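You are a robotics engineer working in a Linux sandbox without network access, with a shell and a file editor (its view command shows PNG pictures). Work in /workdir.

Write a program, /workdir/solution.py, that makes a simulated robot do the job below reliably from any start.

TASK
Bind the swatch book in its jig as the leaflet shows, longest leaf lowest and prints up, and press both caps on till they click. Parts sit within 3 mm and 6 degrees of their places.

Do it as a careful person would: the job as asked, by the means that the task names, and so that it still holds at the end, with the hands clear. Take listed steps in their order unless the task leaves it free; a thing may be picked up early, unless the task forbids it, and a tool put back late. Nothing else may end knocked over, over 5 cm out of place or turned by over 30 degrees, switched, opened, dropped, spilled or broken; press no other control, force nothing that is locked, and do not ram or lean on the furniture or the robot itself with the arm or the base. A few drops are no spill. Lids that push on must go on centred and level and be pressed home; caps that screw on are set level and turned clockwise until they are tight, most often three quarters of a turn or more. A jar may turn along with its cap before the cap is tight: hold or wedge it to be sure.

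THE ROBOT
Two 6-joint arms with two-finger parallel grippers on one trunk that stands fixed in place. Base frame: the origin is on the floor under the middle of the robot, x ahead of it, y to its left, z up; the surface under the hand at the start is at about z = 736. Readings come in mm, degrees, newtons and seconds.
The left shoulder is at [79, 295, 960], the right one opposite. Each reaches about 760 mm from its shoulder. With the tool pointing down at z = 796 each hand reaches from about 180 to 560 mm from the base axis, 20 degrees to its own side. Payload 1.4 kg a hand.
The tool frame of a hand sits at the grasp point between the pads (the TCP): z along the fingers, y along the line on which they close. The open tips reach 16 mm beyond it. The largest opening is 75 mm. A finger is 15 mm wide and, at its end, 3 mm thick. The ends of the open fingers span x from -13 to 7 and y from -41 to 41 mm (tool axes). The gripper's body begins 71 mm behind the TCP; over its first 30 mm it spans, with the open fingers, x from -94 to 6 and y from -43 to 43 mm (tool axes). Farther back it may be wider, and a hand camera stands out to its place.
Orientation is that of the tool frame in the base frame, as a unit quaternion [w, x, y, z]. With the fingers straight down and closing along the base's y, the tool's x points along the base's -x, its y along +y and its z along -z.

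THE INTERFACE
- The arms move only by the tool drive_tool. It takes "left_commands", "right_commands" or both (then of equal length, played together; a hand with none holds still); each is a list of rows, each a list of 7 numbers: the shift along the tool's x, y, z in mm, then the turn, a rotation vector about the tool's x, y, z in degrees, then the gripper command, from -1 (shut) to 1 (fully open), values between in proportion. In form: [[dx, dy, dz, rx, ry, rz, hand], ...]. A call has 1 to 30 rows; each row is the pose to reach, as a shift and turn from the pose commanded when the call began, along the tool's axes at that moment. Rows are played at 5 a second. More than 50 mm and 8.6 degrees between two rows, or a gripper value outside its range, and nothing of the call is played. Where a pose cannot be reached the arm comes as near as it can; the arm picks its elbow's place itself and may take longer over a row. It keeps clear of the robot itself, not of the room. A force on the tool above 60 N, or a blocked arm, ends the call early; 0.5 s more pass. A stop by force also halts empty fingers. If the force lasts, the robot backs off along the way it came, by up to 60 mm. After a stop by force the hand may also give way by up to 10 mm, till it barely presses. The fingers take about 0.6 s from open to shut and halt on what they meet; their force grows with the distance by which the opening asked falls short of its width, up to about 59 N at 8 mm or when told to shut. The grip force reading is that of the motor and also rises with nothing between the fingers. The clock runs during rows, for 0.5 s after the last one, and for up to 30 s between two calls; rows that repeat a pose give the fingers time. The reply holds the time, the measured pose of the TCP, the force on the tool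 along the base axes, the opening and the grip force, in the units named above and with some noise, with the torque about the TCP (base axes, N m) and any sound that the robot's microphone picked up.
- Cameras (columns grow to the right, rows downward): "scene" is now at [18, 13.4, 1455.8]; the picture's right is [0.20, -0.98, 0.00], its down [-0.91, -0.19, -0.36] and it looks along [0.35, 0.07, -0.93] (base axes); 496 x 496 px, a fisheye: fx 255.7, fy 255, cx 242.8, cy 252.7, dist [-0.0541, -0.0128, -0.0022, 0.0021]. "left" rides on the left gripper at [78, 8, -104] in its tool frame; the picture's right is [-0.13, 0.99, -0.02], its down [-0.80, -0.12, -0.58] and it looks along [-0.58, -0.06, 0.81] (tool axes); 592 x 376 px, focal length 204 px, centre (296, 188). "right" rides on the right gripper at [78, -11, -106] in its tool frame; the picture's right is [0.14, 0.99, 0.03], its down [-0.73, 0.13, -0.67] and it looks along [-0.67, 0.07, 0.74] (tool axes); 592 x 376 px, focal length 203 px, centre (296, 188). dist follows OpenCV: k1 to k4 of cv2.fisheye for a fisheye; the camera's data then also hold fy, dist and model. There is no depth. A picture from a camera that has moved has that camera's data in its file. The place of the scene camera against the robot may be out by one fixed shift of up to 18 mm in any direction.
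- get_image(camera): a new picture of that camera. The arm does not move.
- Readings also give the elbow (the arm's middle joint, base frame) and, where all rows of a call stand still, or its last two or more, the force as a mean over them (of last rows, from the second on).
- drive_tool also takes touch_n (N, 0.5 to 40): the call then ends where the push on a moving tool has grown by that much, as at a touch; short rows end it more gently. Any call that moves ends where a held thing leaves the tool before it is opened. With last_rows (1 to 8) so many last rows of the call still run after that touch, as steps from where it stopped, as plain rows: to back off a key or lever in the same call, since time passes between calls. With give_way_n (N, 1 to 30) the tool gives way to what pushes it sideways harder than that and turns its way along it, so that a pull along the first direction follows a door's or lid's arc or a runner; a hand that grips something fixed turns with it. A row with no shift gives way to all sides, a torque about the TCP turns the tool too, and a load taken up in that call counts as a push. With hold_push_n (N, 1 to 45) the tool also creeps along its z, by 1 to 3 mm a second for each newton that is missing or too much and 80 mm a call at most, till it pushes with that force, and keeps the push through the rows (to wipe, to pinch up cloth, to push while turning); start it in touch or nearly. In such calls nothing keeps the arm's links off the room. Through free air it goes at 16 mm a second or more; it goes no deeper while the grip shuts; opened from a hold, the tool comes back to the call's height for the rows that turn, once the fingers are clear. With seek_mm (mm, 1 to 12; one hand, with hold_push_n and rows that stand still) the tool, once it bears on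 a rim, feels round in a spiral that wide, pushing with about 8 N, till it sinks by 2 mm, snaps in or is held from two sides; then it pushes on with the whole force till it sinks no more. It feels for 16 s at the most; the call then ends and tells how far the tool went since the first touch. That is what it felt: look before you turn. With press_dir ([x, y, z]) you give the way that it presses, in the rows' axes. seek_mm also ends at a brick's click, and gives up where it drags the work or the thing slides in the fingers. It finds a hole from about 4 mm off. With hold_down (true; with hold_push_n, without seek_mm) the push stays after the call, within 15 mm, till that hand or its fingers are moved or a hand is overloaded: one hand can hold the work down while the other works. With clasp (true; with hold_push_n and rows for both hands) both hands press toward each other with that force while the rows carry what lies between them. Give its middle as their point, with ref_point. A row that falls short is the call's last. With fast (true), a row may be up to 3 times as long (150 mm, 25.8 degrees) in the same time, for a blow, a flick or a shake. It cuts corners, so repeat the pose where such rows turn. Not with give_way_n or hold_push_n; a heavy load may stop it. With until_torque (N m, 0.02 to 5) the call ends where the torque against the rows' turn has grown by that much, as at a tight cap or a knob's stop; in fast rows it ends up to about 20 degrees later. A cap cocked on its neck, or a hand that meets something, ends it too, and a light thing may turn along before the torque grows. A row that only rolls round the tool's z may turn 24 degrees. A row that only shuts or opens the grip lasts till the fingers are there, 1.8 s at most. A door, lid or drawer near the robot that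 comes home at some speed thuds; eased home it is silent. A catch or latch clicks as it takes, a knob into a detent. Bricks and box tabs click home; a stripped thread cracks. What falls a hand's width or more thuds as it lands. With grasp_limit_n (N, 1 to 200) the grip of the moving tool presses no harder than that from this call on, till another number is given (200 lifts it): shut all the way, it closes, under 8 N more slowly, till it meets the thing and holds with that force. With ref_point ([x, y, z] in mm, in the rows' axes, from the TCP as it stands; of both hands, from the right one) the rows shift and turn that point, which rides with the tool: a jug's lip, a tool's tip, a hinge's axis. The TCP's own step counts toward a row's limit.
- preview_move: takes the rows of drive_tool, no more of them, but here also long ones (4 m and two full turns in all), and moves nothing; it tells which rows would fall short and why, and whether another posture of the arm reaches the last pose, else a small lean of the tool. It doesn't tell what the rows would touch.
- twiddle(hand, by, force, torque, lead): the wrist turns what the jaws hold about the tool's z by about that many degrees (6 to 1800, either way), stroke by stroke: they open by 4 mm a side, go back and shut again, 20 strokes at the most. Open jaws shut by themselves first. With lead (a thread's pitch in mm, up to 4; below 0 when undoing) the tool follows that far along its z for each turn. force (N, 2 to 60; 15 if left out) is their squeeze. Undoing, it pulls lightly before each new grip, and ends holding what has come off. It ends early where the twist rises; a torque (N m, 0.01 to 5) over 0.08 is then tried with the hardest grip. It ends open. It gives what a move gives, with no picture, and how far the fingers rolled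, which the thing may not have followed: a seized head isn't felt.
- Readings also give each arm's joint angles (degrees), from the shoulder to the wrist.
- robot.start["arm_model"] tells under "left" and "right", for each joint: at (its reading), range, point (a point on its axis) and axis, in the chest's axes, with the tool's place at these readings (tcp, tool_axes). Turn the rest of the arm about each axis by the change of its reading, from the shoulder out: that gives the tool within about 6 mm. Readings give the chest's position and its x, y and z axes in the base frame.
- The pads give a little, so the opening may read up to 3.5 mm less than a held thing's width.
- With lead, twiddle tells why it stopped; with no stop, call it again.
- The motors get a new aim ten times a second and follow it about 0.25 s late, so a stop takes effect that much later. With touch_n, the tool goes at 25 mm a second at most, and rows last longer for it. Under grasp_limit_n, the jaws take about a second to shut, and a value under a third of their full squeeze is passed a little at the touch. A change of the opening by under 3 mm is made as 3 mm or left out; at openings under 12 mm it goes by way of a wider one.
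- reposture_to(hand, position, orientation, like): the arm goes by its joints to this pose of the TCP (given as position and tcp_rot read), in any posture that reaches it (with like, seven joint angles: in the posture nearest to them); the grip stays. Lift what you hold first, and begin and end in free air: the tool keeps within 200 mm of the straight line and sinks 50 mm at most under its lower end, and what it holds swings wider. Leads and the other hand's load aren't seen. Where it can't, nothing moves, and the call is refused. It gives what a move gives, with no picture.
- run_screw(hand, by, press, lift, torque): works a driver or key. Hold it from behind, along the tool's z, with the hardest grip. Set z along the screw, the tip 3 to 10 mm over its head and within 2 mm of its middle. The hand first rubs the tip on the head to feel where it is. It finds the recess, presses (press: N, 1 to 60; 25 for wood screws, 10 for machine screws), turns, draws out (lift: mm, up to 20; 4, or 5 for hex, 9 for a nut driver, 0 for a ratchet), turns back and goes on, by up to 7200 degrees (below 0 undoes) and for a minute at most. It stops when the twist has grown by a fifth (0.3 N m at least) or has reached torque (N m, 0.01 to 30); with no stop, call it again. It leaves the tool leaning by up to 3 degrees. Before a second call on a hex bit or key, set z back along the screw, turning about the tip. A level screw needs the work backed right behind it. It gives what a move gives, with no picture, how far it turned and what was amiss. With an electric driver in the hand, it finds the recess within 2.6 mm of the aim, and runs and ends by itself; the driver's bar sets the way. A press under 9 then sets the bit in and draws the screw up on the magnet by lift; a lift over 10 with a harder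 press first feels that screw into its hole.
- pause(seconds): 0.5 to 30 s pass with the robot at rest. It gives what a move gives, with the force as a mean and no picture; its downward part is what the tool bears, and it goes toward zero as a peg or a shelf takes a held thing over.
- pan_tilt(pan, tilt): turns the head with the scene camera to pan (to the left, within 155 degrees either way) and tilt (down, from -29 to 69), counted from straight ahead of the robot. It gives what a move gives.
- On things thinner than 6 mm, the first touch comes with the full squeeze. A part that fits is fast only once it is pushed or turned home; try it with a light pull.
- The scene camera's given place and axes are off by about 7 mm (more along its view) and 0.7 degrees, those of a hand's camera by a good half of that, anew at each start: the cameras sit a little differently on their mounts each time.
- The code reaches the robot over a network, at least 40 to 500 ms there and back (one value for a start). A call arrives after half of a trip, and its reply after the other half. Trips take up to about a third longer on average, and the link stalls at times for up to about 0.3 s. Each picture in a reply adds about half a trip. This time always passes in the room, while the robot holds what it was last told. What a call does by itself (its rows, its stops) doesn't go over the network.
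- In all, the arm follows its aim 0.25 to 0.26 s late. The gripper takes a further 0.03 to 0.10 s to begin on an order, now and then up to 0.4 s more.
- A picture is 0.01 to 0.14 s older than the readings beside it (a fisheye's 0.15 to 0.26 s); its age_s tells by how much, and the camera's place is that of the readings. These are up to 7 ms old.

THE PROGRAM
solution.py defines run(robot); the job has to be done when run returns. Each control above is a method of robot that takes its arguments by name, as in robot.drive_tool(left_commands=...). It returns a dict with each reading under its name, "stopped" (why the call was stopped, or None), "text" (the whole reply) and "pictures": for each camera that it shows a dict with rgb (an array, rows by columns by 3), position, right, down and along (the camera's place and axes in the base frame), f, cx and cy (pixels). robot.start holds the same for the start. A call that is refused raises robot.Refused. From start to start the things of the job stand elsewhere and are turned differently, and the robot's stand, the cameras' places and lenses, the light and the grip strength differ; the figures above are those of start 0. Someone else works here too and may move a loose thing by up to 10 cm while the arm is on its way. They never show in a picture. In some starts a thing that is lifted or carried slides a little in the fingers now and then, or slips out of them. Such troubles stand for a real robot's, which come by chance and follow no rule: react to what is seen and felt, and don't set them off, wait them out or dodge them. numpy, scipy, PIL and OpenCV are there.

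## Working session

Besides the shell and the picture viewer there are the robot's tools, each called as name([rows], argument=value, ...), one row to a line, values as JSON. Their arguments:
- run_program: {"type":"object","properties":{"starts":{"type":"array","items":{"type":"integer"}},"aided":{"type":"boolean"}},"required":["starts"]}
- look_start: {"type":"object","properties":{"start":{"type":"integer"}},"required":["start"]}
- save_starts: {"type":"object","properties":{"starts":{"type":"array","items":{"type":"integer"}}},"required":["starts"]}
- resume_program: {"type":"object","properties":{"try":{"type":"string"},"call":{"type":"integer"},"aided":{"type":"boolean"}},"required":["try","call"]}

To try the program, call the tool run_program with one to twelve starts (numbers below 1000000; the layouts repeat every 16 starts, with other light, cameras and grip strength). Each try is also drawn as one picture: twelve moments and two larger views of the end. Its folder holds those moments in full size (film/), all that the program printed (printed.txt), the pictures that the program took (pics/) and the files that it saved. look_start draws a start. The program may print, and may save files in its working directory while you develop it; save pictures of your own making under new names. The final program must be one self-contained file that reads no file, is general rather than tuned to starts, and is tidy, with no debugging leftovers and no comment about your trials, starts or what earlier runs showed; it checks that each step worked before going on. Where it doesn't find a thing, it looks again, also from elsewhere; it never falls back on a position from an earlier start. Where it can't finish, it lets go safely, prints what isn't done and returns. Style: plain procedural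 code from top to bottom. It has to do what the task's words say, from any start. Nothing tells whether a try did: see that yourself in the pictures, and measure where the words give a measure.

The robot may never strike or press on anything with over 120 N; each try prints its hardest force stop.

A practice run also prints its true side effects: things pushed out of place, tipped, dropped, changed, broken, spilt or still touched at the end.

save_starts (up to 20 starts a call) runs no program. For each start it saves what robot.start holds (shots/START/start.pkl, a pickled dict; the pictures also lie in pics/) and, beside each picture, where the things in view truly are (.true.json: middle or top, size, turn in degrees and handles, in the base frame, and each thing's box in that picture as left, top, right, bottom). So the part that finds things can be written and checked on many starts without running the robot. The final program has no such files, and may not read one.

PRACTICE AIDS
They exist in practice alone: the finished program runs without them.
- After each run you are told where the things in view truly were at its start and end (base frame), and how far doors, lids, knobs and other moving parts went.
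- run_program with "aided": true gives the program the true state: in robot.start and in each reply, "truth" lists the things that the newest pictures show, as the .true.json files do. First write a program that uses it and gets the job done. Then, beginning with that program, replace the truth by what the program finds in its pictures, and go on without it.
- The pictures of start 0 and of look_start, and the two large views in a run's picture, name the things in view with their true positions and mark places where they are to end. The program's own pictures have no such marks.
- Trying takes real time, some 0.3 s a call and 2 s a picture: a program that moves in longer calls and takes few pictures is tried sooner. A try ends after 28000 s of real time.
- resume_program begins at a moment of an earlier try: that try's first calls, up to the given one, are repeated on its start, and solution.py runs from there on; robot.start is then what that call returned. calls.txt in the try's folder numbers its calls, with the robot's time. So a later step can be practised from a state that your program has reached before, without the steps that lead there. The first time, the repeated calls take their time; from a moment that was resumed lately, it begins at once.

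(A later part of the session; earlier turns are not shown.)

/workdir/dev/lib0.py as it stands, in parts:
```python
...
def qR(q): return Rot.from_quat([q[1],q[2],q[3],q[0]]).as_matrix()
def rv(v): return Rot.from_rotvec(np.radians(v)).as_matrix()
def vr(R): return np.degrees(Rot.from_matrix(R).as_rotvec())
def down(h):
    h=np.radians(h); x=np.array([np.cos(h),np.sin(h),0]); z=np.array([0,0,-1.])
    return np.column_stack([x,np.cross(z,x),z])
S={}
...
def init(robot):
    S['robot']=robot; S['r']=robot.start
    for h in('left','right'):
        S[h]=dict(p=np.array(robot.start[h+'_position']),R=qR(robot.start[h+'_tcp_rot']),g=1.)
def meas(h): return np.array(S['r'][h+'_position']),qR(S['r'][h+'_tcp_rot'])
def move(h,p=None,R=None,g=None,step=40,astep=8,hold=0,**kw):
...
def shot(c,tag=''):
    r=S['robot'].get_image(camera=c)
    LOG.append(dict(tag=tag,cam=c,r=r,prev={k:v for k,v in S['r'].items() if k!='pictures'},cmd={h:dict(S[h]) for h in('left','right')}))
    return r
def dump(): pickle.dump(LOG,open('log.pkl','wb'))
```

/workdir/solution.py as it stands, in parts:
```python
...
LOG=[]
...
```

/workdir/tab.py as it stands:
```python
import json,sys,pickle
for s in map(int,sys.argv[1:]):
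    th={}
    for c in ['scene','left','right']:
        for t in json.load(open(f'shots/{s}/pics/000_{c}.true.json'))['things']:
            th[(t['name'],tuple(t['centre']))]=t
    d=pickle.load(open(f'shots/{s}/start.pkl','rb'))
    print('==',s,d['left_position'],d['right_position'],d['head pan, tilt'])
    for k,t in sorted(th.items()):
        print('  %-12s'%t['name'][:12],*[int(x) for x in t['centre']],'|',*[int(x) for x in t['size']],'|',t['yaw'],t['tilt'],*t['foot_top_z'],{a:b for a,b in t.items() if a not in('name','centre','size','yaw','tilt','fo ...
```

View /workdir/pics/a.png

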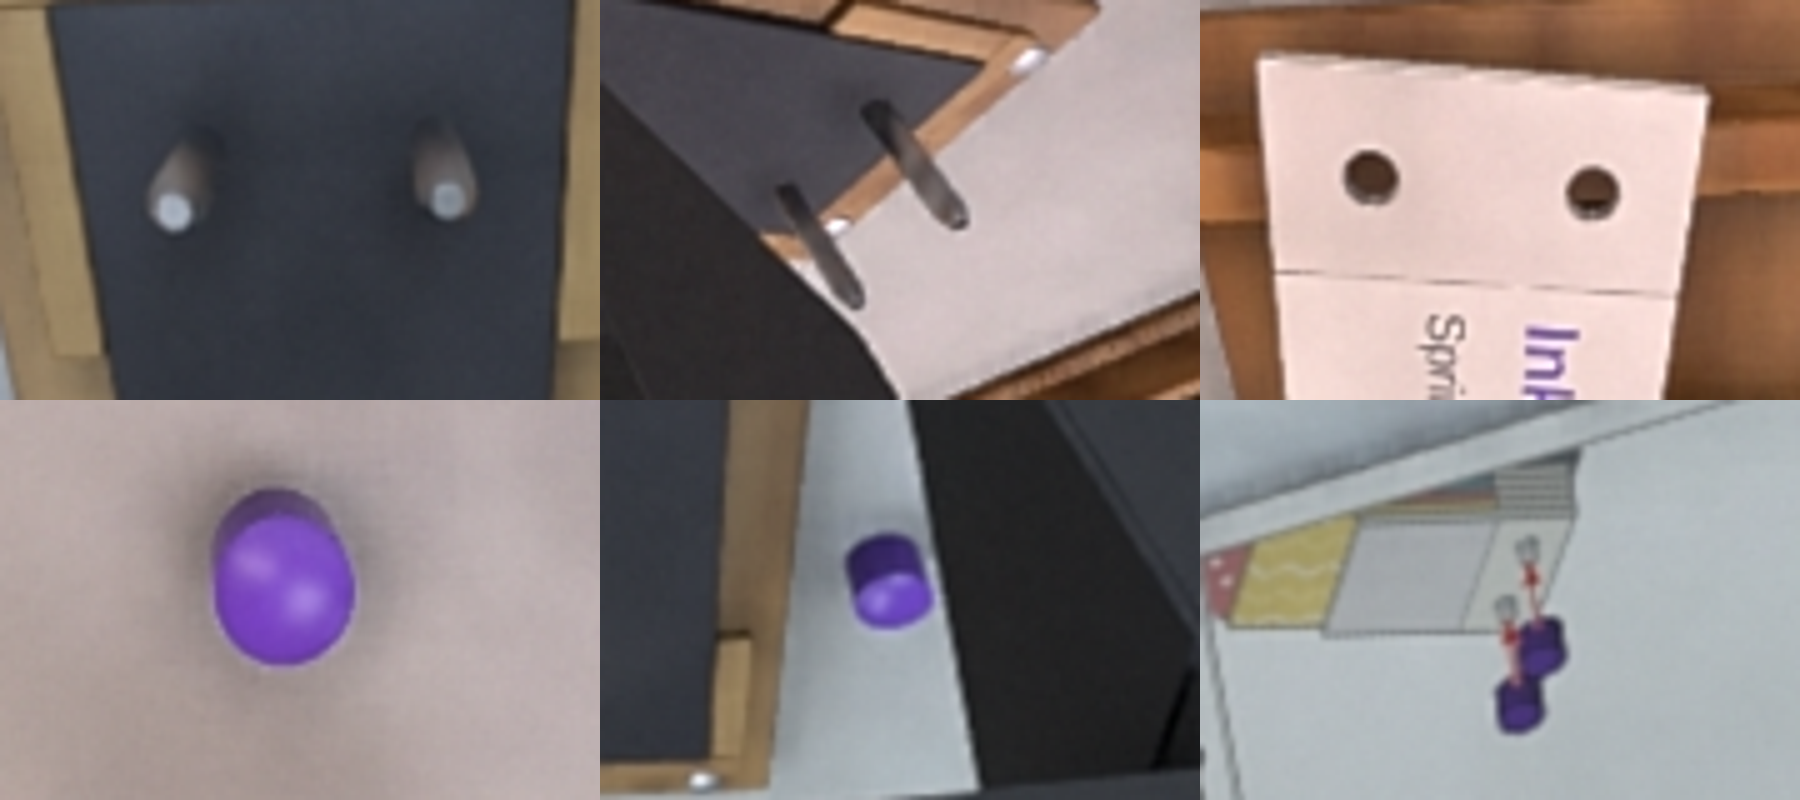

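View /workdir/runs/003_start2/film.png

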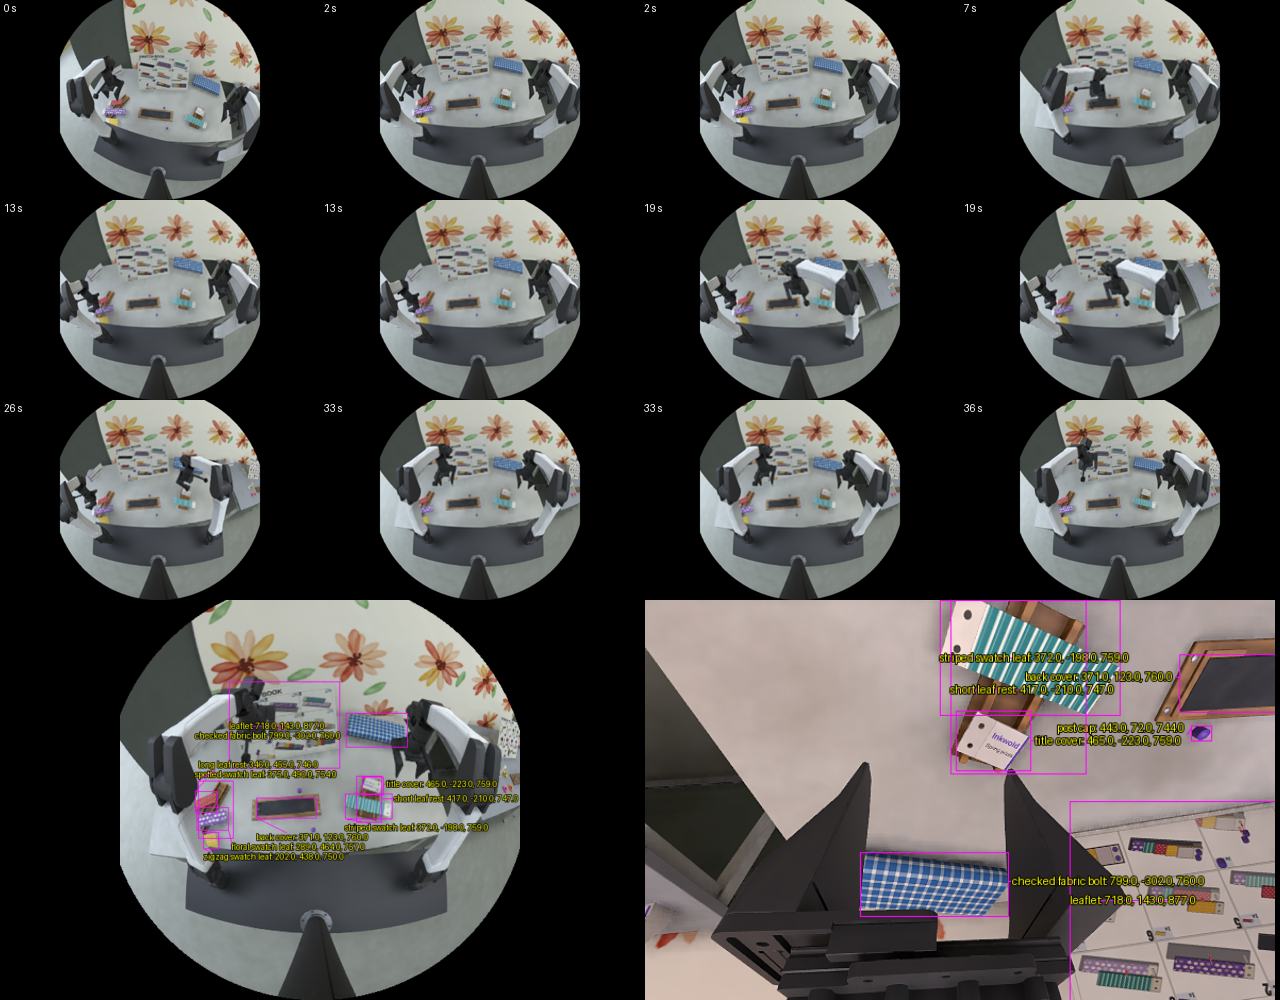

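```bash
cd /workdir; cat >> dev/lib0.py <<'E'
JI=[0,1,3,4,5,6]
def fk(m,q,chest=(0,0,960)):
    R=np.eye(3); t=np.array(chest,float); ax=[];pt=[]
    for k,j in enumerate(JI):
        a=np.array(m['axis'][j]); a/=np.linalg.norm(a); c=np.array(m['point'][j])
        ax.append(R@a); pt.append(R@c+t)
        Q=rv(a*(q[k]-m['at'][j])); t=t+R@(c-Q@c); R=R@Q
    p=R@np.array(m['tcp'])+t
    T=R@Rot.from_matrix(np.array(m['tool_axes']).T).as_matrix()
    J=np.array([np.r_[np.radians(1)*np.cross(a,p-c),a] for a,c in zip(ax,pt)]).T
    return p,T,J
def ik(m,p,R,q):
    q=np.array(q,float)
    for i in range(40):
        a,B,J=fk(m,q); e=np.r_[p-a,vr(R@B.T)]
        if np.abs(e).max()<1e-3: break
        dq=np.linalg.solve(J.T@J+1e-3*np.eye(6),J.T@e); q+=dq*min(1,15/np.abs(dq).max())
    return q
def joints(h): return np.array(S['r'][h+'_joint angles'])[JI]
def jerr(h):
    m=S['robot'].start['arm_model'][h]
    qm=ik(m,*meas(h),joints(h)); qc=ik(m,S[h]['p'],S[h]['R'],joints(h))
    print('    q',qm,'lag',qc-qm,'read-ik',joints(h)-qm)
E
cat dev/lib0.py > solution.py; cat >> solution.py <<'E'
def rows_joint(h,qs):
    m=S['robot'].start['arm_model'][h]; a=S[h]; rows=[]
    for q in qs:
        p,R,_=fk(m,q); rows.append([*map(float,a['R'].T@(p-a['p'])),*map(float,vr(a['R'].T@R)),a['g']])
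    r=S['robot'].drive_tool(**{h+'_commands':rows}); S['r']=r; a.update(p=p,R=R)
    mp,mR=meas(h); print('t%.1f'%r['time'],'err',mp-p,'rot',vr(mR@R.T),r[h+'_wrist_force'],r['stopped']); jerr(h)
def run(robot):
    init(robot); h='left'; m=robot.start['arm_model'][h]
    move(h,[365,170,900],down(97)); jerr(h)
    P=np.array([365,170,810.])
    move(h,P); jerr(h); shot(h,'a')
    for k in range(3):
        S['r']=robot.pause(seconds=2); print('pause',meas(h)[0]-P); jerr(h)
    shot(h,'paused')
    q0=ik(m,P,down(97),joints(h))
    for rep in range(2):
        print('dither')
        A=np.array([1.5,1.5,1.5,3,3,3])*(1,-1)[rep]
        rows_joint(h,[q0+A*(1-k/15)*(-1)**k for k in range(15) for _ in range(2)][:-1]+[q0]); shot(h,'dither')
    for j in range(6):
        print('JOINT',j)
        for d in [1,2,3,4,3,2,1,0,-1,-2,0]:
            q=q0.copy(); q[j]+=d*[.7,-.7,-.7,1.2,1.2,1.5][j]
            rows_joint(h,[q,q]); shot(h,f'j{j} {d}')
    dump()
E
```

```text
(no output)
```

run_program(starts=[2], aided=true)

```text
start 2: the program crashed; ended at 14 s after 8 calls; force stops 0; side effects: none; picture: runs/004_start2/film.png
truly, at the start (base frame, mm): floral swatch leaf middle [289.0, 464.0, 757.0], turned -73.0 degrees; striped swatch leaf middle [372.0, -198.0, 759.0], turned 75.0 degrees; spotted swatch leaf middle [375.0, 490.0, 754.0], turned -72.0 degrees; zigzag swatch leaf middle [202.0, 438.0, 750.0], turned -75.0 degrees; title cover middle [465.0, -223.0, 759.0], turned 68.0 degrees; post cap middle [443.0, 72.0, 744.0], turned -15.0 degrees; post cap middle [281.0, 13.0, 744.0], turned 123.0 degrees; long leaf rest middle [346.0, 455.0, 746.0], turned -108.0 degrees; short leaf rest middle [417.0, -210.0, 747.0], turned -105.0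 degrees; back cover middle [371.0, 123.0, 760.0], turned -83.0 degrees
truly, at the end (base frame, mm): floral swatch leaf middle [289.0, 464.0, 757.0], turned -73.0 degrees; striped swatch leaf middle [372.0, -198.0, 759.0], turned 75.0 degrees; zigzag swatch leaf middle [202.0, 438.0, 750.0], turned -75.0 degrees; title cover middle [465.0, -223.0, 759.0], turned 68.0 degrees; post cap middle [443.0, 72.0, 744.0], turned -15.0 degrees; post cap middle [281.0, 13.0, 744.0], turned 123.0 degrees; back cover middle [371.0, 123.0, 760.0], turned -83.0 degrees; short leaf rest middle [417.0, -210.0, 747.0], turned -105.0 degrees; long leaf rest middle [346.0, 455.0, 746.0], turned -108.0 degrees; leaflet middle [718.0, 143.0, 877.0], turned -76.0 degrees
t2.9 left cmd [365. 170. 900.] err [-6.9  6.1  2.5] rot [0.7  0.45 2.33] F [-5.4, 3.0, -1.2] w 75.0 0.1 None []
    q [ 28.91  19.45  99.66  61.63  90.38 -51.76] lag [ 0.32  1.05 -0.99 -0.8  -0.38 -2.02] read-ik [-0.01  0.05  0.04  0.07  0.02 -0.04]
t4.4 left cmd [365. 170. 810.] err [-3.2  4.   7.4] rot [0.62 0.52 0.87] F [0.1, -0.8, 2.0] w 75.0 0.0 None []
    q [ 28.98  27.67 108.9   44.19  90.28 -53.15] lag [ 0.25  1.01  0.26 -2.03 -0.28 -0.62] read-ik [ 0.02  0.03 -0.    0.01  0.12  0.05]
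pause [2.3 1.1 6.8]
    q [ 29.03  27.71 108.85  42.76  90.44 -53.1 ] lag [ 0.19  0.97  0.31 -0.6  -0.44 -0.67] read-ik [-0.03 -0.01  0.05 -0.06 -0.04  0.  ]
pause [2.3 1.1 6.8]
    q [ 29.03  27.71 108.85  42.76  90.44 -53.1 ] lag [ 0.19  0.97  0.31 -0.6  -0.44 -0.67] read-ik [-0.03 -0.01  0.05 -0.06 -0.04  0.  ]
pause [2.3 1.1 6.8]
    q [ 29.03  27.71 108.85  42.76  90.44 -53.1 ] lag [ 0.19  0.97  0.31 -0.6  -0.44 -0.67] read-ik [-0.03 -0.01  0.05 -0.06 -0.04  0.  ]
dither
Traceback (most recent call last):
  File "solution.py", line 75, in run
    rows_joint(h,[q0+A*(1-k/15)*(-1)**k for k in range(15) for _ in range(2)][:-1]+[q0]); shot(h,'dither')
    ~~~~~~~~~~^^^^^^^^^^^^^^^^^^^^^^^^^^^^^^^^^^^^^^^^^^^^^^^^^^^^^^^^^^^^^^^^^^^^^^^^^^
  File "solution.py", line 61, in rows_joint
    r=S['robot'].drive_tool(**{h+'_commands':rows}); S['r']=r; a.update(p=p,R=R)
Refused: row 3 steps farther than a row can; nothing moved
```

```bash
cd /workdir; sed -i 's/A=np.array(\[1.5,1.5,1.5,3,3,3\])/A=np.array([1.2,1.5,-1.5,2,2,2])/; s/rows_joint(h,\[q,q\]); shot/rows_joint(h,[q]*6); shot/' solution.py
python3 - <<'E'
s=open('/workdir/solution.py').read()
s=s.replace("    dump()\n","    dump(); print(' '*3000)\n")
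open('/workdir/solution.py','w').write(s)
E
```

```text
(no output)
```

run_program(starts=[2], aided=true)

```text
start 2: the program ran to its end; ended at 197 s after 143 calls; force stops 0; side effects: none; picture: runs/005_start2/film.png
truly, at the start (base frame, mm): floral swatch leaf middle [289.0, 464.0, 757.0], turned -73.0 degrees; striped swatch leaf middle [372.0, -198.0, 759.0], turned 75.0 degrees; spotted swatch leaf middle [375.0, 490.0, 754.0], turned -72.0 degrees; zigzag swatch leaf middle [202.0, 438.0, 750.0], turned -75.0 degrees; title cover middle [465.0, -223.0, 759.0], turned 68.0 degrees; post cap middle [443.0, 72.0, 744.0], turned -15.0 degrees; post cap middle [281.0, 13.0, 744.0], turned 123.0 degrees; long leaf rest middle [346.0, 455.0, 746.0], turned -108.0 degrees; short leaf rest middle [417.0, -210.0, 747.0], turned -105.0 degrees; back cover middle [371.0, 123.0, 760.0], turned -83.0 degrees
truly, at the end (base frame, mm): floral swatch leaf middle [289.0, 464.0, 757.0], turned -73.0 degrees; striped swatch leaf middle [372.0, -198.0, 759.0], turned 75.0 degrees; zigzag swatch leaf middle [202.0, 438.0, 750.0], turned -75.0 degrees; title cover middle [465.0, -223.0, 759.0], turned 68.0 degrees; post cap middle [443.0, 72.0, 744.0], turned -15.0 degrees; post cap middle [281.0, 13.0, 744.0], turned 123.0 degrees; back cover middle [371.0, 123.0, 760.0], turned -83.0 degrees; short leaf rest middle [417.0, -210.0, 747.0], turned -105.0 degrees; long leaf rest middle [346.0, 455.0, 746.0], turned -108.0 degrees; leaflet middle [718.0, 143.0, 877.0], turned -76.0 degrees
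```

```bash
cd /workdir; grep -E "JOINT|dither|  q " runs/005_start2/printed.txt | sed 's/read-ik.*//; s/  */ /g' | tail -n +6; grep -E "^t.*err" runs/005_start2/printed.txt | sed -n '3,5p;16,27p'
```

```text
dither
 q [ 29.22 28.86 109.54 41.82 90.05 -53.8 ] lag [-0. -0.18 -0.38 0.33 -0.05 0.03] 
dither
 q [ 29.07 28.74 109.56 41.95 89.94 -53.71] lag [ 0.15 -0.05 -0.4 0.21 0.06 -0.07] 
JOINT 0
 q [ 29.32 28.75 109.59 41.91 89.94 -53.71] lag [ 0.6 -0.07 -0.43 0.25 0.06 -0.07] 
 q [ 30.09 28.76 109.55 42.06 89.96 -53.75] lag [ 0.54 -0.08 -0.39 0.1 0.04 -0.02] 
 q [ 30.88 28.76 109.5 41.86 90.02 -53.61] lag [ 0.44 -0.08 -0.34 0.3 -0.02 -0.17] 
 q [ 31.46 28.89 109.34 42.14 89.95 -53.59] lag [ 0.56 -0.21 -0.17 0.02 0.05 -0.18] 
 q [ 31.31 28.77 109.54 41.81 90.02 -53.75] lag [ 0.02 -0.09 -0.37 0.35 -0.02 -0.03] 
 q [ 31.05 28.84 109.47 42.05 89.95 -53.76] lag [-0.42 -0.16 -0.31 0.11 0.04 -0.01] 
 q [ 30.36 28.77 109.57 41.78 90.02 -53.72] lag [-0.44 -0.09 -0.4 0.38 -0.02 -0.05] 
 q [ 29.45 28.78 109.53 41.95 89.94 -53.74] lag [-0.23 -0.1 -0.36 0.21 0.06 -0.04] 
 q [ 28.88 28.68 109.72 41.82 90.05 -53.74] lag [-0.35 -0. -0.56 0.33 -0.05 -0.03] 
 q [ 28.41 28.78 109.58 41.84 90.16 -53.73] lag [-0.58 -0.1 -0.42 0.32 -0.16 -0.05] 
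 q [ 28.75 28.79 109.58 41.86 90.05 -53.7 ] lag [ 0.47 -0.11 -0.41 0.3 -0.05 -0.07] 
JOINT 1
 q [ 28.7 28.81 109.47 42.09 89.96 -53.76] lag [ 0.53 -0.83 -0.3 0.07 0.04 -0.02] 
 q [ 28.77 28.67 109.57 41.98 90.05 -53.69] lag [ 0.46 -1.39 -0.41 0.18 -0.05 -0.09] 
 q [ 28.75 28.14 109.5 42. 90.04 -53.71] lag [ 0.47 -1.56 -0.34 0.16 -0.04 -0.07] 
 q [ 28.78 27.36 109.51 41.94 90.09 -53.67] lag [ 0.44 -1.48 -0.35 0.22 -0.09 -0.1 ] 
 q [ 28.78 27.44 109.47 41.9 90.09 -53.68] lag [ 0.44 -0.86 -0.31 0.26 -0.09 -0.1 ] 
 q [ 28.77 27.44 109.57 41.93 90. -53.68] lag [ 0.45 -0.16 -0.4 0.22 -0. -0.09] 
 q [ 28.83 27.51 109.56 41.85 90.11 -53.63] lag [ 0.4 0.47 -0.4 0.31 -0.11 -0.14] 
 q [ 28.88 27.5 109.63 41.79 90.11 -53.74] lag [ 0.34 1.18 -0.47 0.37 -0.11 -0.04] 
 q [ 28.92 27.95 109.67 41.77 90.1 -53.7 ] lag [ 0.3 1.43 -0.51 0.39 -0.1 -0.08] 
 q [ 28.86 28.78 109.55 41.92 89.94 -53.76] lag [ 0.37 1.3 -0.39 0.24 0.06 -0.01] 
 q [ 28.89 28.7 109.53 42. 90.05 -53.73] lag [ 0.34 -0.02 -0.37 0.16 -0.05 -0.04] 
JOINT 2
 q [ 28.86 28.69 108.82 42.02 90.01 -53.76] lag [ 0.36 -0.01 -0.36 0.14 -0.01 -0.02] 
 q [ 28.84 28.6 108.39 41.82 90.09 -53.78] lag [ 0.38 0.09 -0.63 0.33 -0.09 0. ] 
 q [ 28.84 28.64 107.72 41.86 90.08 -53.78] lag [ 0.38 0.04 -0.66 0.3 -0.08 0.01] 
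 q [ 28.79 28.59 106.93 41.9 90.01 -53.83] lag [ 0.43 0.09 -0.56 0.25 -0.01 0.05] 
 q [ 28.81 28.62 106.93 41.87 90.01 -53.81] lag [ 0.42 0.06 0.13 0.29 -0.01 0.04] 
 q [ 28.84 28.61 107.43 41.85 90. -53.78] lag [ 0.38 0.07 0.33 0.31 -0. 0. ] 
 q [ 28.89 28.69 108.15 41.96 90.09 -53.73] lag [ 0.34 -0.01 0.31 0.2 -0.09 -0.04] 
 q [ 28.88 28.73 108.38 41.95 90.03 -53.74] lag [ 0.34 -0.05 0.79 0.21 -0.03 -0.04] 
 q [ 28.84 28.66 109.46 41.99 90.02 -53.78] lag [ 0.38 0.02 0.4 0.17 -0.02 0. ] 
 q [ 28.91 28.62 109.97 41.99 90.01 -53.71] lag [ 0.32 0.06 0.6 0.16 -0.01 -0.06] 
 q [ 28.89 28.64 109.91 42.03 90.01 -53.73] lag [ 0.33 0.04 -0.75 0.12 -0.01 -0.05] 
JOINT 3
 q [ 28.88 28.69 109.89 42.59 90.02 -53.73] lag [ 0.34 -0.01 -0.73 0.77 -0.02 -0.04] 
 q [ 28.91 28.7 109.9 43.74 90.04 -53.71] lag [ 0.32 -0.02 -0.74 0.82 -0.04 -0.06] 
 q [ 28.85 28.6 110.02 44.91 89.96 -53.69] lag [ 0.38 0.08 -0.86 0.84 0.04 -0.09] 
 q [ 28.87 28.68 109.86 45.82 89.91 -53.76] lag [ 0.36 0. -0.7 1.13 0.09 -0.02] 
 q [ 28.86 28.73 109.8 45.83 89.91 -53.76] lag [ 0.36 -0.05 -0.64 -0.07 0.09 -0.02] 
 q [ 28.85 28.74 109.82 45.2 90. -53.68] lag [ 0.37 -0.06 -0.65 -0.64 -0.01 -0.09] 
 q [ 28.94 28.66 109.88 43.91 90.07 -53.67] lag [ 0.28 0.02 -0.72 -0.55 -0.07 -0.1 ] 
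 q [ 28.89 28.65 109.92 42.83 90.07 -53.72] lag [ 0.33 0.04 -0.76 -0.67 -0.07 -0.05] 
 q [ 28.85 28.59 109.96 41.56 90.02 -53.77] lag [ 0.37 0.09 -0.8 -0.61 -0.02 -0.01] 
 q [ 28.89 28.62 109.82 40.36 90.09 -53.73] lag [ 0.33 0.06 -0.66 -0.6 -0.09 -0.05] 
 q [ 28.88 28.64 109.87 41.02 90.01 -53.74] lag [ 0.35 0.05 -0.71 1.13 -0.01 -0.03] 
JOINT 4
 q [ 28.88 28.67 109.82 41.46 90.22 -53.74] lag [ 0.34 0.01 -0.66 0.69 0.98 -0.04] 
 q [ 28.9 28.73 109.76 41.55 91.42 -53.72] lag [ 0.33 -0.05 -0.6 0.6 0.98 -0.05] 
 q [ 28.83 28.65 109.83 41.45 92.45 -53.8 ] lag [ 0.4 0.03 -0.66 0.71 1.15 0.02] 
 q [ 28.86 28.65 109.81 41.53 93.75 -53.76] lag [ 0.36 0.03 -0.65 0.62 1.05 -0.01] 
 q [ 28.86 28.69 109.78 41.55 93.64 -53.67] lag [ 0.36 -0.01 -0.62 0.61 -0.04 -0.1 ] 
 q [ 28.89 28.74 109.72 41.5 93.39 -53.65] lag [ 0.34 -0.06 -0.56 0.66 -1. -0.13] 
 q [ 28.84 28.65 109.86 41.52 92. -53.77] lag [ 0.38 0.03 -0.69 0.64 -0.8 -0. ] 
 q [ 28.85 28.74 109.73 41.61 90.72 -53.77] lag [ 0.37 -0.06 -0.57 0.55 -0.72 -0.01] 
 q [ 28.87 28.69 109.82 41.45 89.64 -53.75] lag [ 0.36 -0.01 -0.66 0.71 -0.84 -0.02] 
 q [ 28.88 28.66 109.84 41.51 88.36 -53.74] lag [ 0.34 0.02 -0.68 0.65 -0.76 -0.04] 
 q [ 28.84 28.67 109.82 41.54 88.83 -53.78] lag [ 0.38 0.01 -0.65 0.62 1.17 0. ] 
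JOINT 5
 q [ 28.86 28.69 109.75 41.55 88.94 -53.27] lag [ 0.37 -0. -0.59 0.6 1.06 1. ] 
 q [ 28.89 28.71 109.76 41.62 88.97 -51.78] lag [ 0.33 -0.03 -0.59 0.53 1.03 1. ] 
 q [ 28.87 28.56 109.95 41.32 89.03 -50.25] lag [ 0.35 0.12 -0.79 0.84 0.96 0.98] 
 q [ 28.85 28.65 109.78 41.64 88.96 -48.81] lag [ 0.37 0.03 -0.62 0.52 1.04 1.03] 
 q [ 28.83 28.66 109.77 41.64 88.96 -48.83] lag [ 0.4 0.02 -0.61 0.52 1.04 -0.44] 
 q [ 28.8 28.71 109.77 41.6 88.96 -49.76] lag [ 0.43 -0.02 -0.61 0.56 1.03 -1.02] 
 q [ 28.81 28.74 109.75 41.58 89.08 -51.69] lag [ 0.41 -0.06 -0.59 0.58 0.92 -0.58] 
 q [ 28.87 28.68 109.8 41.6 89.08 -53.1 ] lag [ 0.35 0. -0.64 0.55 0.92 -0.67] 
 q [ 28.91 28.62 109.92 41.42 89.17 -54.6 ] lag [ 0.31 0.06 -0.76 0.74 0.83 -0.67] 
 q [ 28.86 28.67 109.82 41.5 89.05 -56.03] lag [ 0.36 0.01 -0.66 0.65 0.94 -0.74] 
 q [ 28.84 28.74 109.72 41.63 89.08 -54.83] lag [ 0.38 -0.06 -0.56 0.53 0.92 1.06] 
t20.7 err [-1.3  0.9 -2.3] rot [ 0.15  0.17 -0.03] [3.1, -1.2, -1.2] None
t28.0 err [-1.5  1.6 -1.7] rot [0.07 0.25 0.22] [-0.1, -0.9, -1.1] None
t30.6 err [-0.49  4.02 -1.9 ] rot [0.07 0.25 0.67] [-0.4, 1.3, -0.5] None
t58.5 err [-2.28  4.58 -5.49] rot [0.48 0.95 0.54] [-1.2, 1.7, -2.8] None
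t61.0 err [-3.82  5.24 -8.91] rot [0.83 1.4  0.54] [-0.5, 2.3, -2.3] None
t63.5 err [-3.72  5.28 -9.65] rot [0.87 1.5  0.54] [1.5, 0.4, -4.3] None
t66.2 err [-3.27  5.   -9.3 ] rot [0.85 1.36 0.54] [3.0, -0.7, -3.1] None
t68.7 err [-1.62  4.08 -5.75] rot [0.51 0.75 0.54] [4.4, -1.6, -2.0] None
t71.2 err [-0.92  3.44 -2.31] rot [0.17 0.3  0.54] [-0.7, 1.3, 0.1] None
t73.7 err [0.82 2.48 1.21] rot [-0.09 -0.39  0.54] [-1.1, 2.2, 0.4] None
t76.3 err [2.2 1.4 4.8] rot [-0.43 -1.    0.38] [-1.4, 2.0, 1.5] None
t78.8 err [2.52 0.89 5.97] rot [-0.55 -1.19  0.38] [-2.3, 2.8, 2.1] None
t81.4 err [2.38 0.87 5.62] rot [-0.61 -0.98  0.38] [-3.3, 3.3, 1.9] None
t83.9 err [-0.8  2.8 -1.3] rot [0.15 0.17 0.38] [-2.4, 2.5, -0.4] None
t86.5 err [-0.76  2.87 -1.26] rot [0.12 0.19 0.38] [-1.5, 2.5, -0.5] None
```

save_starts(starts=[16,18,27,31,32,34,43,1000,1005,500002])

```text
shots/16: start.pkl, pics/000_scene.true.json, pics/000_right.true.json, pics/000_left.true.json
shots/18: start.pkl, pics/000_scene.true.json, pics/000_right.true.json, pics/000_left.true.json
shots/27: start.pkl, pics/000_scene.true.json, pics/000_right.true.json, pics/000_left.true.json
shots/31: start.pkl, pics/000_scene.true.json, pics/000_right.true.json, pics/000_left.true.json
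shots/32: start.pkl, pics/000_scene.true.json, pics/000_right.true.json, pics/000_left.true.json
shots/34: start.pkl, pics/000_scene.true.json, pics/000_right.true.json, pics/000_left.true.json
shots/43: start.pkl, pics/000_scene.true.json, pics/000_right.true.json, pics/000_left.true.json
shots/1000: start.pkl, pics/000_scene.true.json, pics/000_right.true.json, pics/000_left.true.json
shots/1005: start.pkl, pics/000_scene.true.json, pics/000_right.true.json, pics/000_left.true.json
shots/500002: start.pkl, pics/000_scene.true.json, pics/000_right.true.json, pics/000_left.true.json
```

```bash
cd /workdir; python3 tab.py 16 32 18 500002 27 31
```

```text
== 16 [335.6, 210.8, 956.7] [282.4, -429.7, 983.9] [23.8, 53.3]
  back cover   381 73 764 | 242 65 36 | -93.0 0 746.0 782.0 
  floral swatc 366 336 757 | 232 58 4 | -69.0 0 755.0 759.0 
  leaflet      716 136 864 | 406 186 257 | -108.0 0 736.0 993.0 
  long leaf re 405 381 745 | 80 274 19 | -20.0 0 736.0 755.0 
  post cap     290 -21 744 | 17 17 15 | -54.0 0 736.0 751.0 
  post cap     566 -248 744 | 17 17 15 | 26.0 0 736.0 751.0 
  short leaf r 377 -206 746 | 84 193 20 | -83.0 0 736.0 756.0 
  spotted swat 452 369 753 | 156 58 4 | -70.0 12 736.0 770.0 
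  striped swat 312 -208 758 | 194 58 4 | 80.0 0 756.0 760.0 
  title cover  419 -199 758 | 81 58 4 | 99.0 0 756.0 760.0 
  zigzag swatc 281 303 741 | 119 58 4 | -69.0 5 736.0 745.0 
== 32 [298.4, 147.0, 983.8] [265.5, -46.4, 957.2] [-9.4, 56.3]
  back cover   381 73 764 | 242 65 36 | -93.0 0 746.0 782.0 
  floral swatc 366 336 757 | 232 58 4 | -69.0 0 755.0 759.0 
  leaflet      716 136 864 | 406 186 257 | -108.0 0 736.0 993.0 
  long leaf re 405 381 745 | 80 274 19 | -20.0 0 736.0 755.0 
  post cap     290 -21 744 | 17 17 15 | -54.0 0 736.0 751.0 
  post cap     566 -248 744 | 17 17 15 | 26.0 0 736.0 751.0 
  short leaf r 377 -206 746 | 84 193 20 | -83.0 0 736.0 756.0 
  spotted swat 452 369 753 | 156 58 4 | -70.0 12 736.0 770.0 
  striped swat 312 -208 758 | 194 58 4 | 80.0 0 756.0 760.0 
  title cover  419 -199 758 | 81 58 4 | 99.0 0 756.0 760.0 
  zigzag swatc 281 303 741 | 119 58 4 | -69.0 5 736.0 745.0 
== 18 [244.4, 314.6, 983.9] [313.5, -357.1, 951.2] [40.4, 68.8]
  back cover   371 123 760 | 227 61 34 | -83.0 0 743.0 777.0 
  floral swatc 289 464 757 | 217 55 4 | -73.0 0 755.0 759.0 
  long leaf re 346 455 746 | 76 270 19 | -108.0 0 737.0 755.0 
  post cap     281 13 744 | 16 16 14 | 123.0 0 737.0 751.0 
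  post cap     443 72 744 | 16 16 14 | -15.0 0 737.0 751.0 
  short leaf r 417 -210 747 | 83 183 20 | -105.0 0 737.0 757.0 
  spotted swat 375 490 754 | 147 55 4 | -73.0 12 737.0 772.0 
  striped swat 372 -198 759 | 182 55 4 | 75.0 0 757.0 761.0 
  title cover  465 -223 759 | 76 55 4 | 68.0 0 757.0 761.0 
  zigzag swatc 202 438 750 | 111 55 4 | -75.0 25 737.0 764.0 
== 500002 [279.6, 318.9, 1023.0] [314.0, -358.1, 951.1] [-4.8, 47.0]
  back cover   371 123 760 | 227 61 34 | -83.0 0 743.0 777.0 
  floral swatc 289 464 757 | 217 55 4 | -73.0 0 755.0 759.0 
  long leaf re 346 455 746 | 76 270 19 | -108.0 0 737.0 755.0 
  post cap     281 13 744 | 16 16 14 | 123.0 0 737.0 751.0 
  post cap     443 72 744 | 16 16 14 | -15.0 0 737.0 751.0 
  short leaf r 417 -210 747 | 83 183 20 | -105.0 0 737.0 757.0 
  spotted swat 375 490 754 | 147 55 4 | -72.0 12 737.0 772.0 
  striped swat 372 -198 759 | 182 55 4 | 75.0 0 757.0 761.0 
  title cover  465 -223 759 | 76 55 4 | 68.0 0 757.0 761.0 
  zigzag swatc 202 438 750 | 111 55 4 | -75.0 25 737.0 764.0 
== 27 [312.7, 115.2, 969.1] [265.5, -459.9, 1008.4] [-18.1, 39.7]
  back cover   484 0 776 | 238 63 36 | -98.0 0 759.0 794.0 
  floral swatc 490 263 771 | 227 57 4 | -67.0 0 769.0 773.0 
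  long leaf re 490 263 759 | 84 266 20 | -67.0 0 749.0 769.0 
  post cap     351 10 756 | 17 17 15 | -2.0 0 749.0 763.0 
  short leaf r 494 -284 759 | 76 190 20 | -69.0 0 749.0 769.0 
  spotted swat 572 298 771 | 153 57 4 | -67.0 0 769.0 773.0 
  striped swat 450 -300 771 | 190 57 4 | 111.0 0 769.0 773.0 
  title cover  539 -267 771 | 79 57 4 | -56.0 0 769.0 773.0 
  zigzag swatc 394 239 771 | 116 57 4 | -80.0 0 769.0 773.0 
== 31 [276.9, 438.9, 953.8] [301.0, -552.7, 956.9] [-13.3, 58.6]
  floral swatc 529 156 757 | 230 58 4 | -70.0 0 755.0 760.0 
  long leaf re 529 156 744 | 76 270 22 | -70.0 0 734.0 755.0 
  post cap     389 -105 741 | 17 17 15 | -170.0 0 734.0 749.0 
  post cap     598 -326 741 | 17 17 15 | -83.0 0 734.0 749.0 
  short leaf r 465 -391 744 | 75 184 22 | -107.0 0 734.0 755.0 
  spotted swat 613 187 757 | 155 58 4 | -70.0 0 755.0 760.0 
  striped swat 421 -378 757 | 193 58 4 | 73.0 0 755.0 760.0 
  title cover  510 -408 757 | 80 58 4 | -108.0 0 755.0 760.0 
  zigzag swatc 444 126 757 | 118 58 4 | -70.0 0 755.0 760.0 
```

```bash
cd /workdir; cat > /tmp/a.py <<'E'
import sys,glob; sys.path.insert(0,'dev')
from lib0 import *
A={'left':[],'right':[]}
for f in sorted(glob.glob('shots/*/start.pkl')):
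    d=pickle.load(open(f,'rb'))
    for h in A:
        p=np.array(d[h+'_position']);R=qR(d[h+'_tcp_rot']);c=d['pictures'][h]
        al=R.T@c['along']; ri=R.T@c['right']
        A[h].append([*(R.T@(c['position']-p)),np.degrees(np.arctan2(-al[0],al[2])),np.degrees(np.arcsin(al[1])),np.degrees(np.arcsin(ri[0])),c['f'],c['cx'],c['cy'],*c['rgb'].shape[:2]])
    s=d['pictures']['scene']
    if len(A[h])<5: print(s['position'],s['f'],s['fy'],s['cx'],s['cy'],s['dist'],d['head pan, tilt'],d['chest position'])
for h in A:
    a=np.array(A[h]); print(h,a.min(0),a.max(0),sep='\n')
for h in A:
    m=d['arm_model'][h]; P=np.array(m['point']);X=np.array(m['axis'])
    W=P[5]+X[5]*(X[5]@(P[4]-P[5]))
    print(np.linalg.norm((P[1]-P[0])[:2]),np.linalg.norm(P[3]-P[1]),np.linalg.norm(P[4]-P[3]),np.linalg.norm(W-P[4]),np.array(m['tool_axes'])@(m['tcp']-W), m['at'][1]+m['at'][3]-np.degrees(np.arccos((P[4]-P[3])[2]/np.linalg.norm(P[4]-P[3]))))
E
python3 /tmp/a.py
```

```text
[  18.    13.4 1455.8] 255.7 255.0 242.8 252.7 [-0.05 -0.01 -0.    0.  ] [11.8, 68.8] [-0.1, -0.1, 960.0]
[  18.8  -12.1 1456.1] 254.9 254.3 262.1 247.8 [-0.05 -0.01 -0.01  0.  ] [-10.6, 68.4] [-0.0, -0.0, 960.0]
[  41.6  -23.1 1478.1] 258.8 258.2 243.4 262.1 [-0.04 -0.04 -0.    0.  ] [-14.8, 52.5] [-0.0, 0.1, 960.1]
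[  18.6  -10.1 1455.8] 253.8 253.2 241.6 249.7 [-0.07 -0.02 -0.01  0.  ] [-8.8, 68.8] [0.2, 0.1, 960.1]
left
[  75.83    0.81 -109.14   32.89   -7.48  -11.45  192.8   296.    188.    376.    592.  ]
[  90.57   14.05 -101.34   41.24   -0.8    -0.09  242.    296.    188.    376.    592.  ]
right
[  75.68  -15.02 -109.04   34.55   -0.36    1.96  192.7   296.    188.    376.    592.  ]
[  88.66   -3.49 -103.16   42.12    7.03   10.63  242.8   296.    188.    376.    592.  ]
19.994499243541966 264.0025378665895 252.24878592373838 73.91083605994407 [ 44.02   0.05 166.39] 13.74199705871905
19.998499943745788 263.96155023033185 252.1683168044709 73.94754292565293 [ 43.98  -0.02 166.35] 13.760507248049947
```

```bash
cd /workdir; cat > dev/kin.py <<'E'
import numpy as np
import cv2
from scipy import ndimage
from scipy.optimize import least_squares
from scipy.spatial.transform import Rotation

HANDS = ("left", "right")
SIDE = {"left": 1, "right": -1}
UP = np.array([0.0, 0.0, 1.0])

# ---------------------------------------------------------------- poses (4 x 4, mm, degrees)


def pose(shift=(0, 0, 0), turn=(0, 0, 0)):
    T = np.eye(4)
    T[:3, :3] = cv2.Rodrigues(np.radians(np.array(turn, float)))[0]
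    T[:3, 3] = shift
    return T


def inv(T):
    return np.linalg.inv(T)


def put(T, points):
    return np.asarray(points, float) @ T[:3, :3].T + T[:3, 3]


def turn_of(T):
    return np.degrees(Rotation.from_matrix(T[:3, :3]).as_rotvec())


def heading_of(T):
    return np.degrees(np.arctan2(T[1, 0], T[0, 0]))


def norm(v):
    return float(np.linalg.norm(v))


# ---------------------------------------------------------------- the arms' geometry


def arm_links(model, chest):
    point, axis = np.array(model["point"]), np.array(model["axis"])
    wrist = point[5] + axis[5] * (axis[5] @ (point[4] - point[5]))
    fore = point[4] - point[3]
    return {
        "base": np.array([*point[0, :2], point[1, 2]]) + chest,
        "offset": norm((point[1] - point[0])[:2]),
        "upper": norm(point[3] - point[1]),
        "fore": norm(fore),
        "bend": model["at"][1] + model["at"][3] - np.degrees(np.arccos(fore[2] / norm(fore))),
        "wrist": norm(wrist - point[4]),
        "tool": np.array(model["tool_axes"]) @ (model["tcp"] - wrist),
    }


def forward(arm, q):
    T = pose(arm["base"], (0, 0, q[0])) @ pose((arm["offset"], 0, 0), (0, q[1], 0))
    T = T @ pose((0, 0, arm["upper"]), (0, q[2] - arm["bend"], 0))
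    T = T @ pose((0, 0, arm["fore"]), (0, q[3] + arm["bend"], 0))
    T = T @ pose((0, 0, arm["wrist"]), (q[4], 0, 0)) @ pose(turn=(0, 0, q[5]))
    return T @ pose(arm["tool"])


def joints_for(arm, T):
    """Joint angles for a tool pose, and how far (mm or degrees) it lies inside the arm's limits."""
    w = T[:3, 3] - T[:3, :3] @ arm["tool"] - arm["base"]
    swing = np.degrees(np.arctan2(w[1], w[0]))
    M = pose(turn=(0, 0, -swing)) @ T
    pitch = np.arctan2(M[0, 2], M[2, 2]) % (2 * np.pi)
    lean, roll = np.degrees([np.arcsin(np.clip(-M[1, 2], -1, 1)), np.arctan2(M[1, 0], M[1, 1])])
    out = np.hypot(w[0], w[1]) - arm["offset"] - arm["wrist"] * np.sin(pitch)
    up = w[2] - arm["wrist"] * np.cos(pitch)
    a, b, span = arm["upper"], arm["fore"], np.hypot(out, up)
    elbow = np.arccos(np.clip((span**2 - a * a - b * b) / (2 * a * b), -1, 1))
    lift = np.arctan2(out, up) - np.arctan2(b * np.sin(elbow), a + b * np.cos(elbow))
    lift, elbow = np.degrees(lift), np.degrees(elbow) + arm["bend"]
    q = np.array([swing, lift, elbow, np.degrees(pitch) - lift - elbow, lean, roll])
    room = min((a + b - span) / 3, (out - 110) / 3, 88 - abs(q[3]), 88 - abs(lean), 118 - abs(roll))
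    return q, room
E
cat > dev/exp_base.py <<'E'
import pickle
np.set_printoptions(precision=2, suppress=True, linewidth=170)
A={}; G={'truth':{}}; LOG=[]
def note(r):
    for t in r.get('truth',[]):
        k=t['name'] if t['name']!='post cap' else ('cap',t['centre'][0],t['centre'][1])
        G['truth'][k]=t
    if 'left_position' in r:
        G['r']=r
        for h in HANDS:
            q=r[h+'_tcp_rot']; T=pose(r[h+'_position']); T[:3,:3]=Rotation.from_quat([*q[1:],q[0]]).as_matrix(); A[h]['read']=T
def init(robot):
    G['robot']=robot
    for h in HANDS: A[h]=arm_links(robot.start['arm_model'][h],robot.start['chest position'])
    note(robot.start)
    for h in HANDS: A[h].update(aim=A[h]['read'],g=1.,name=h)
def play(h,Ts,**kw):
    a=A[h]
    for i in range(0,len(Ts),30):
        rel=[inv(a['aim'])@T for T in Ts[i:i+30]]
        r=G['robot'].drive_tool(**{h+'_commands':[[*map(float,D[:3,3]),*map(float,turn_of(D)),float(a['g'])] for D in rel]},**kw)
        a['aim']=Ts[i:i+30][-1]; note(r)
        if r['stopped']: print('STOP',r['text'])
    return r
def go(h,T,hold=0,**kw):
    a=A[h]; q0=joints_for(a,a['aim'])[0]; q1,room=joints_for(a,T)
    assert room>0
    n=1
    while True:
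        Ts=[forward(a,q0+(q1-q0)*k/n) for k in range(n+1)]
        D=[inv(x)@y for x,y in zip(Ts,Ts[1:])]
        if max(norm(d[:3,3]) for d in D)<45 and max(norm(turn_of(d)) for d in D)<8: break
        n+=1
    return play(h,Ts[1:]+[Ts[-1]]*hold,**kw)
def down(p,hd): return pose(p,(0,0,hd))@pose(turn=(180,0,0))
def leaned(h,p,hd):
    a=A[h]; az=np.arctan2(p[1]-a['base'][1],p[0]-a['base'][0]); ax=np.array([np.sin(az),-np.cos(az),0])
    for l in range(0,60,2):
        T=pose(p,ax*l)@down((0,0,0),hd)
        if joints_for(a,T)[1]>3: return T,l
    return None,99
def shot(c,tag=''):
    r=G['robot'].get_image(camera=c); note(r)
    LOG.append(dict(tag=tag,cam=c,pic=r['pictures'][c],r={k:v for k,v in G['r'].items() if k not in('pictures','truth','arm_model')},read={h:A[h]['read'] for h in HANDS},aim={h:A[h]['aim'] for h in HANDS}))
def dump(): pickle.dump(dict(log=LOG,truth=G['truth'],arms=A),open('log.pkl','wb')); print(' '*3000)
def park(h): go(h,down([200,500*SIDE[h],960],180+55*SIDE[h]))
E
cat dev/kin.py dev/exp_base.py > solution.py; cat >> solution.py <<'E'
def view(h,p,hd,tag,fwd=0):
    p=np.array(p,float)
    for dh in (0,10,-10,20,-20,30,-30,45,-45,60,-60):
        T,l=leaned(h,p+fwd*np.array([np.cos(np.radians(hd+dh)),np.sin(np.radians(hd+dh)),0]),hd+dh)
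        if T is not None: break
    else: print('no reach',h,tag); return
    q=joints_for(A[h],A[h]['aim'])[0]
    if norm((T[:3,3]-A[h]['aim'][:3,3])[:2])>60 and min(T[2,3],A[h]['aim'][2,3])<850:
        U,_=leaned(h,np.r_[A[h]['aim'][:2,3],max(860,A[h]['aim'][2,3])],heading_of(A[h]['aim']))
        if U is not None: go(h,U)
        U,_=leaned(h,np.r_[T[:2,3],max(860,T[2,3])],hd+dh)
        if U is not None: go(h,U)
    go(h,T,hold=4); print(h,tag,'lean',l,'dh',dh); shot(h,tag)
def run(robot):
    init(robot)
    for h in HANDS: park(h)
    note(robot.pan_tilt(pan=0,tilt=60)); shot('scene','park')
    go('left',down([330,120,950],150),hold=4); shot('left','high')
    tr=G['truth']; b=tr['back cover']; c=np.array(b['centre']); z=b['foot_top_z'][1]; hd=b['yaw']+180
    print(b)
    def jig(h):
        view(h,[*c[:2],z+110],hd,'jig hi',50); view(h,[*c[:2],z+35],hd,'jig lo',45)
        e=c+95*np.array([np.cos(np.radians(hd)),np.sin(np.radians(hd)),0])
        view(h,[*e[:2],z+50],hd+75,'jig side',-30)
    def leaf(h,n):
        t=tr[n]; hd=(t['yaw']+180)%360
        view(h,np.array(t['centre'])+[0,0,110],hd,n+' hi',t['size'][0]/2-50)
        view(h,np.array(t['centre'])+[0,0,55],hd,n+' lo',t['size'][0]/2-60)
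    jig('left')
    for n in ('floral swatch leaf','spotted swatch leaf','zigzag swatch leaf'): leaf('left',n)
    go('left',down([300,300,900],180)); park('left')
    go('right',down([380,-250,950],180),hold=4); shot('right','high')
    jig('right')
    for n in ('striped swatch leaf','title cover'): leaf('right',n)
    for k in [k for k in tr if k[0]=='cap']:
        p=np.array(tr[k]['centre']); az=np.degrees(np.arctan2(p[1]+300,p[0]-60))
        view('right',p+[0,0,75],180+az,'cap',10)
    A['right']['g']=-1; play('right',[A['right']['aim']]*5); shot('right','shut')
    dump()
E
```

```text
(no output)
```

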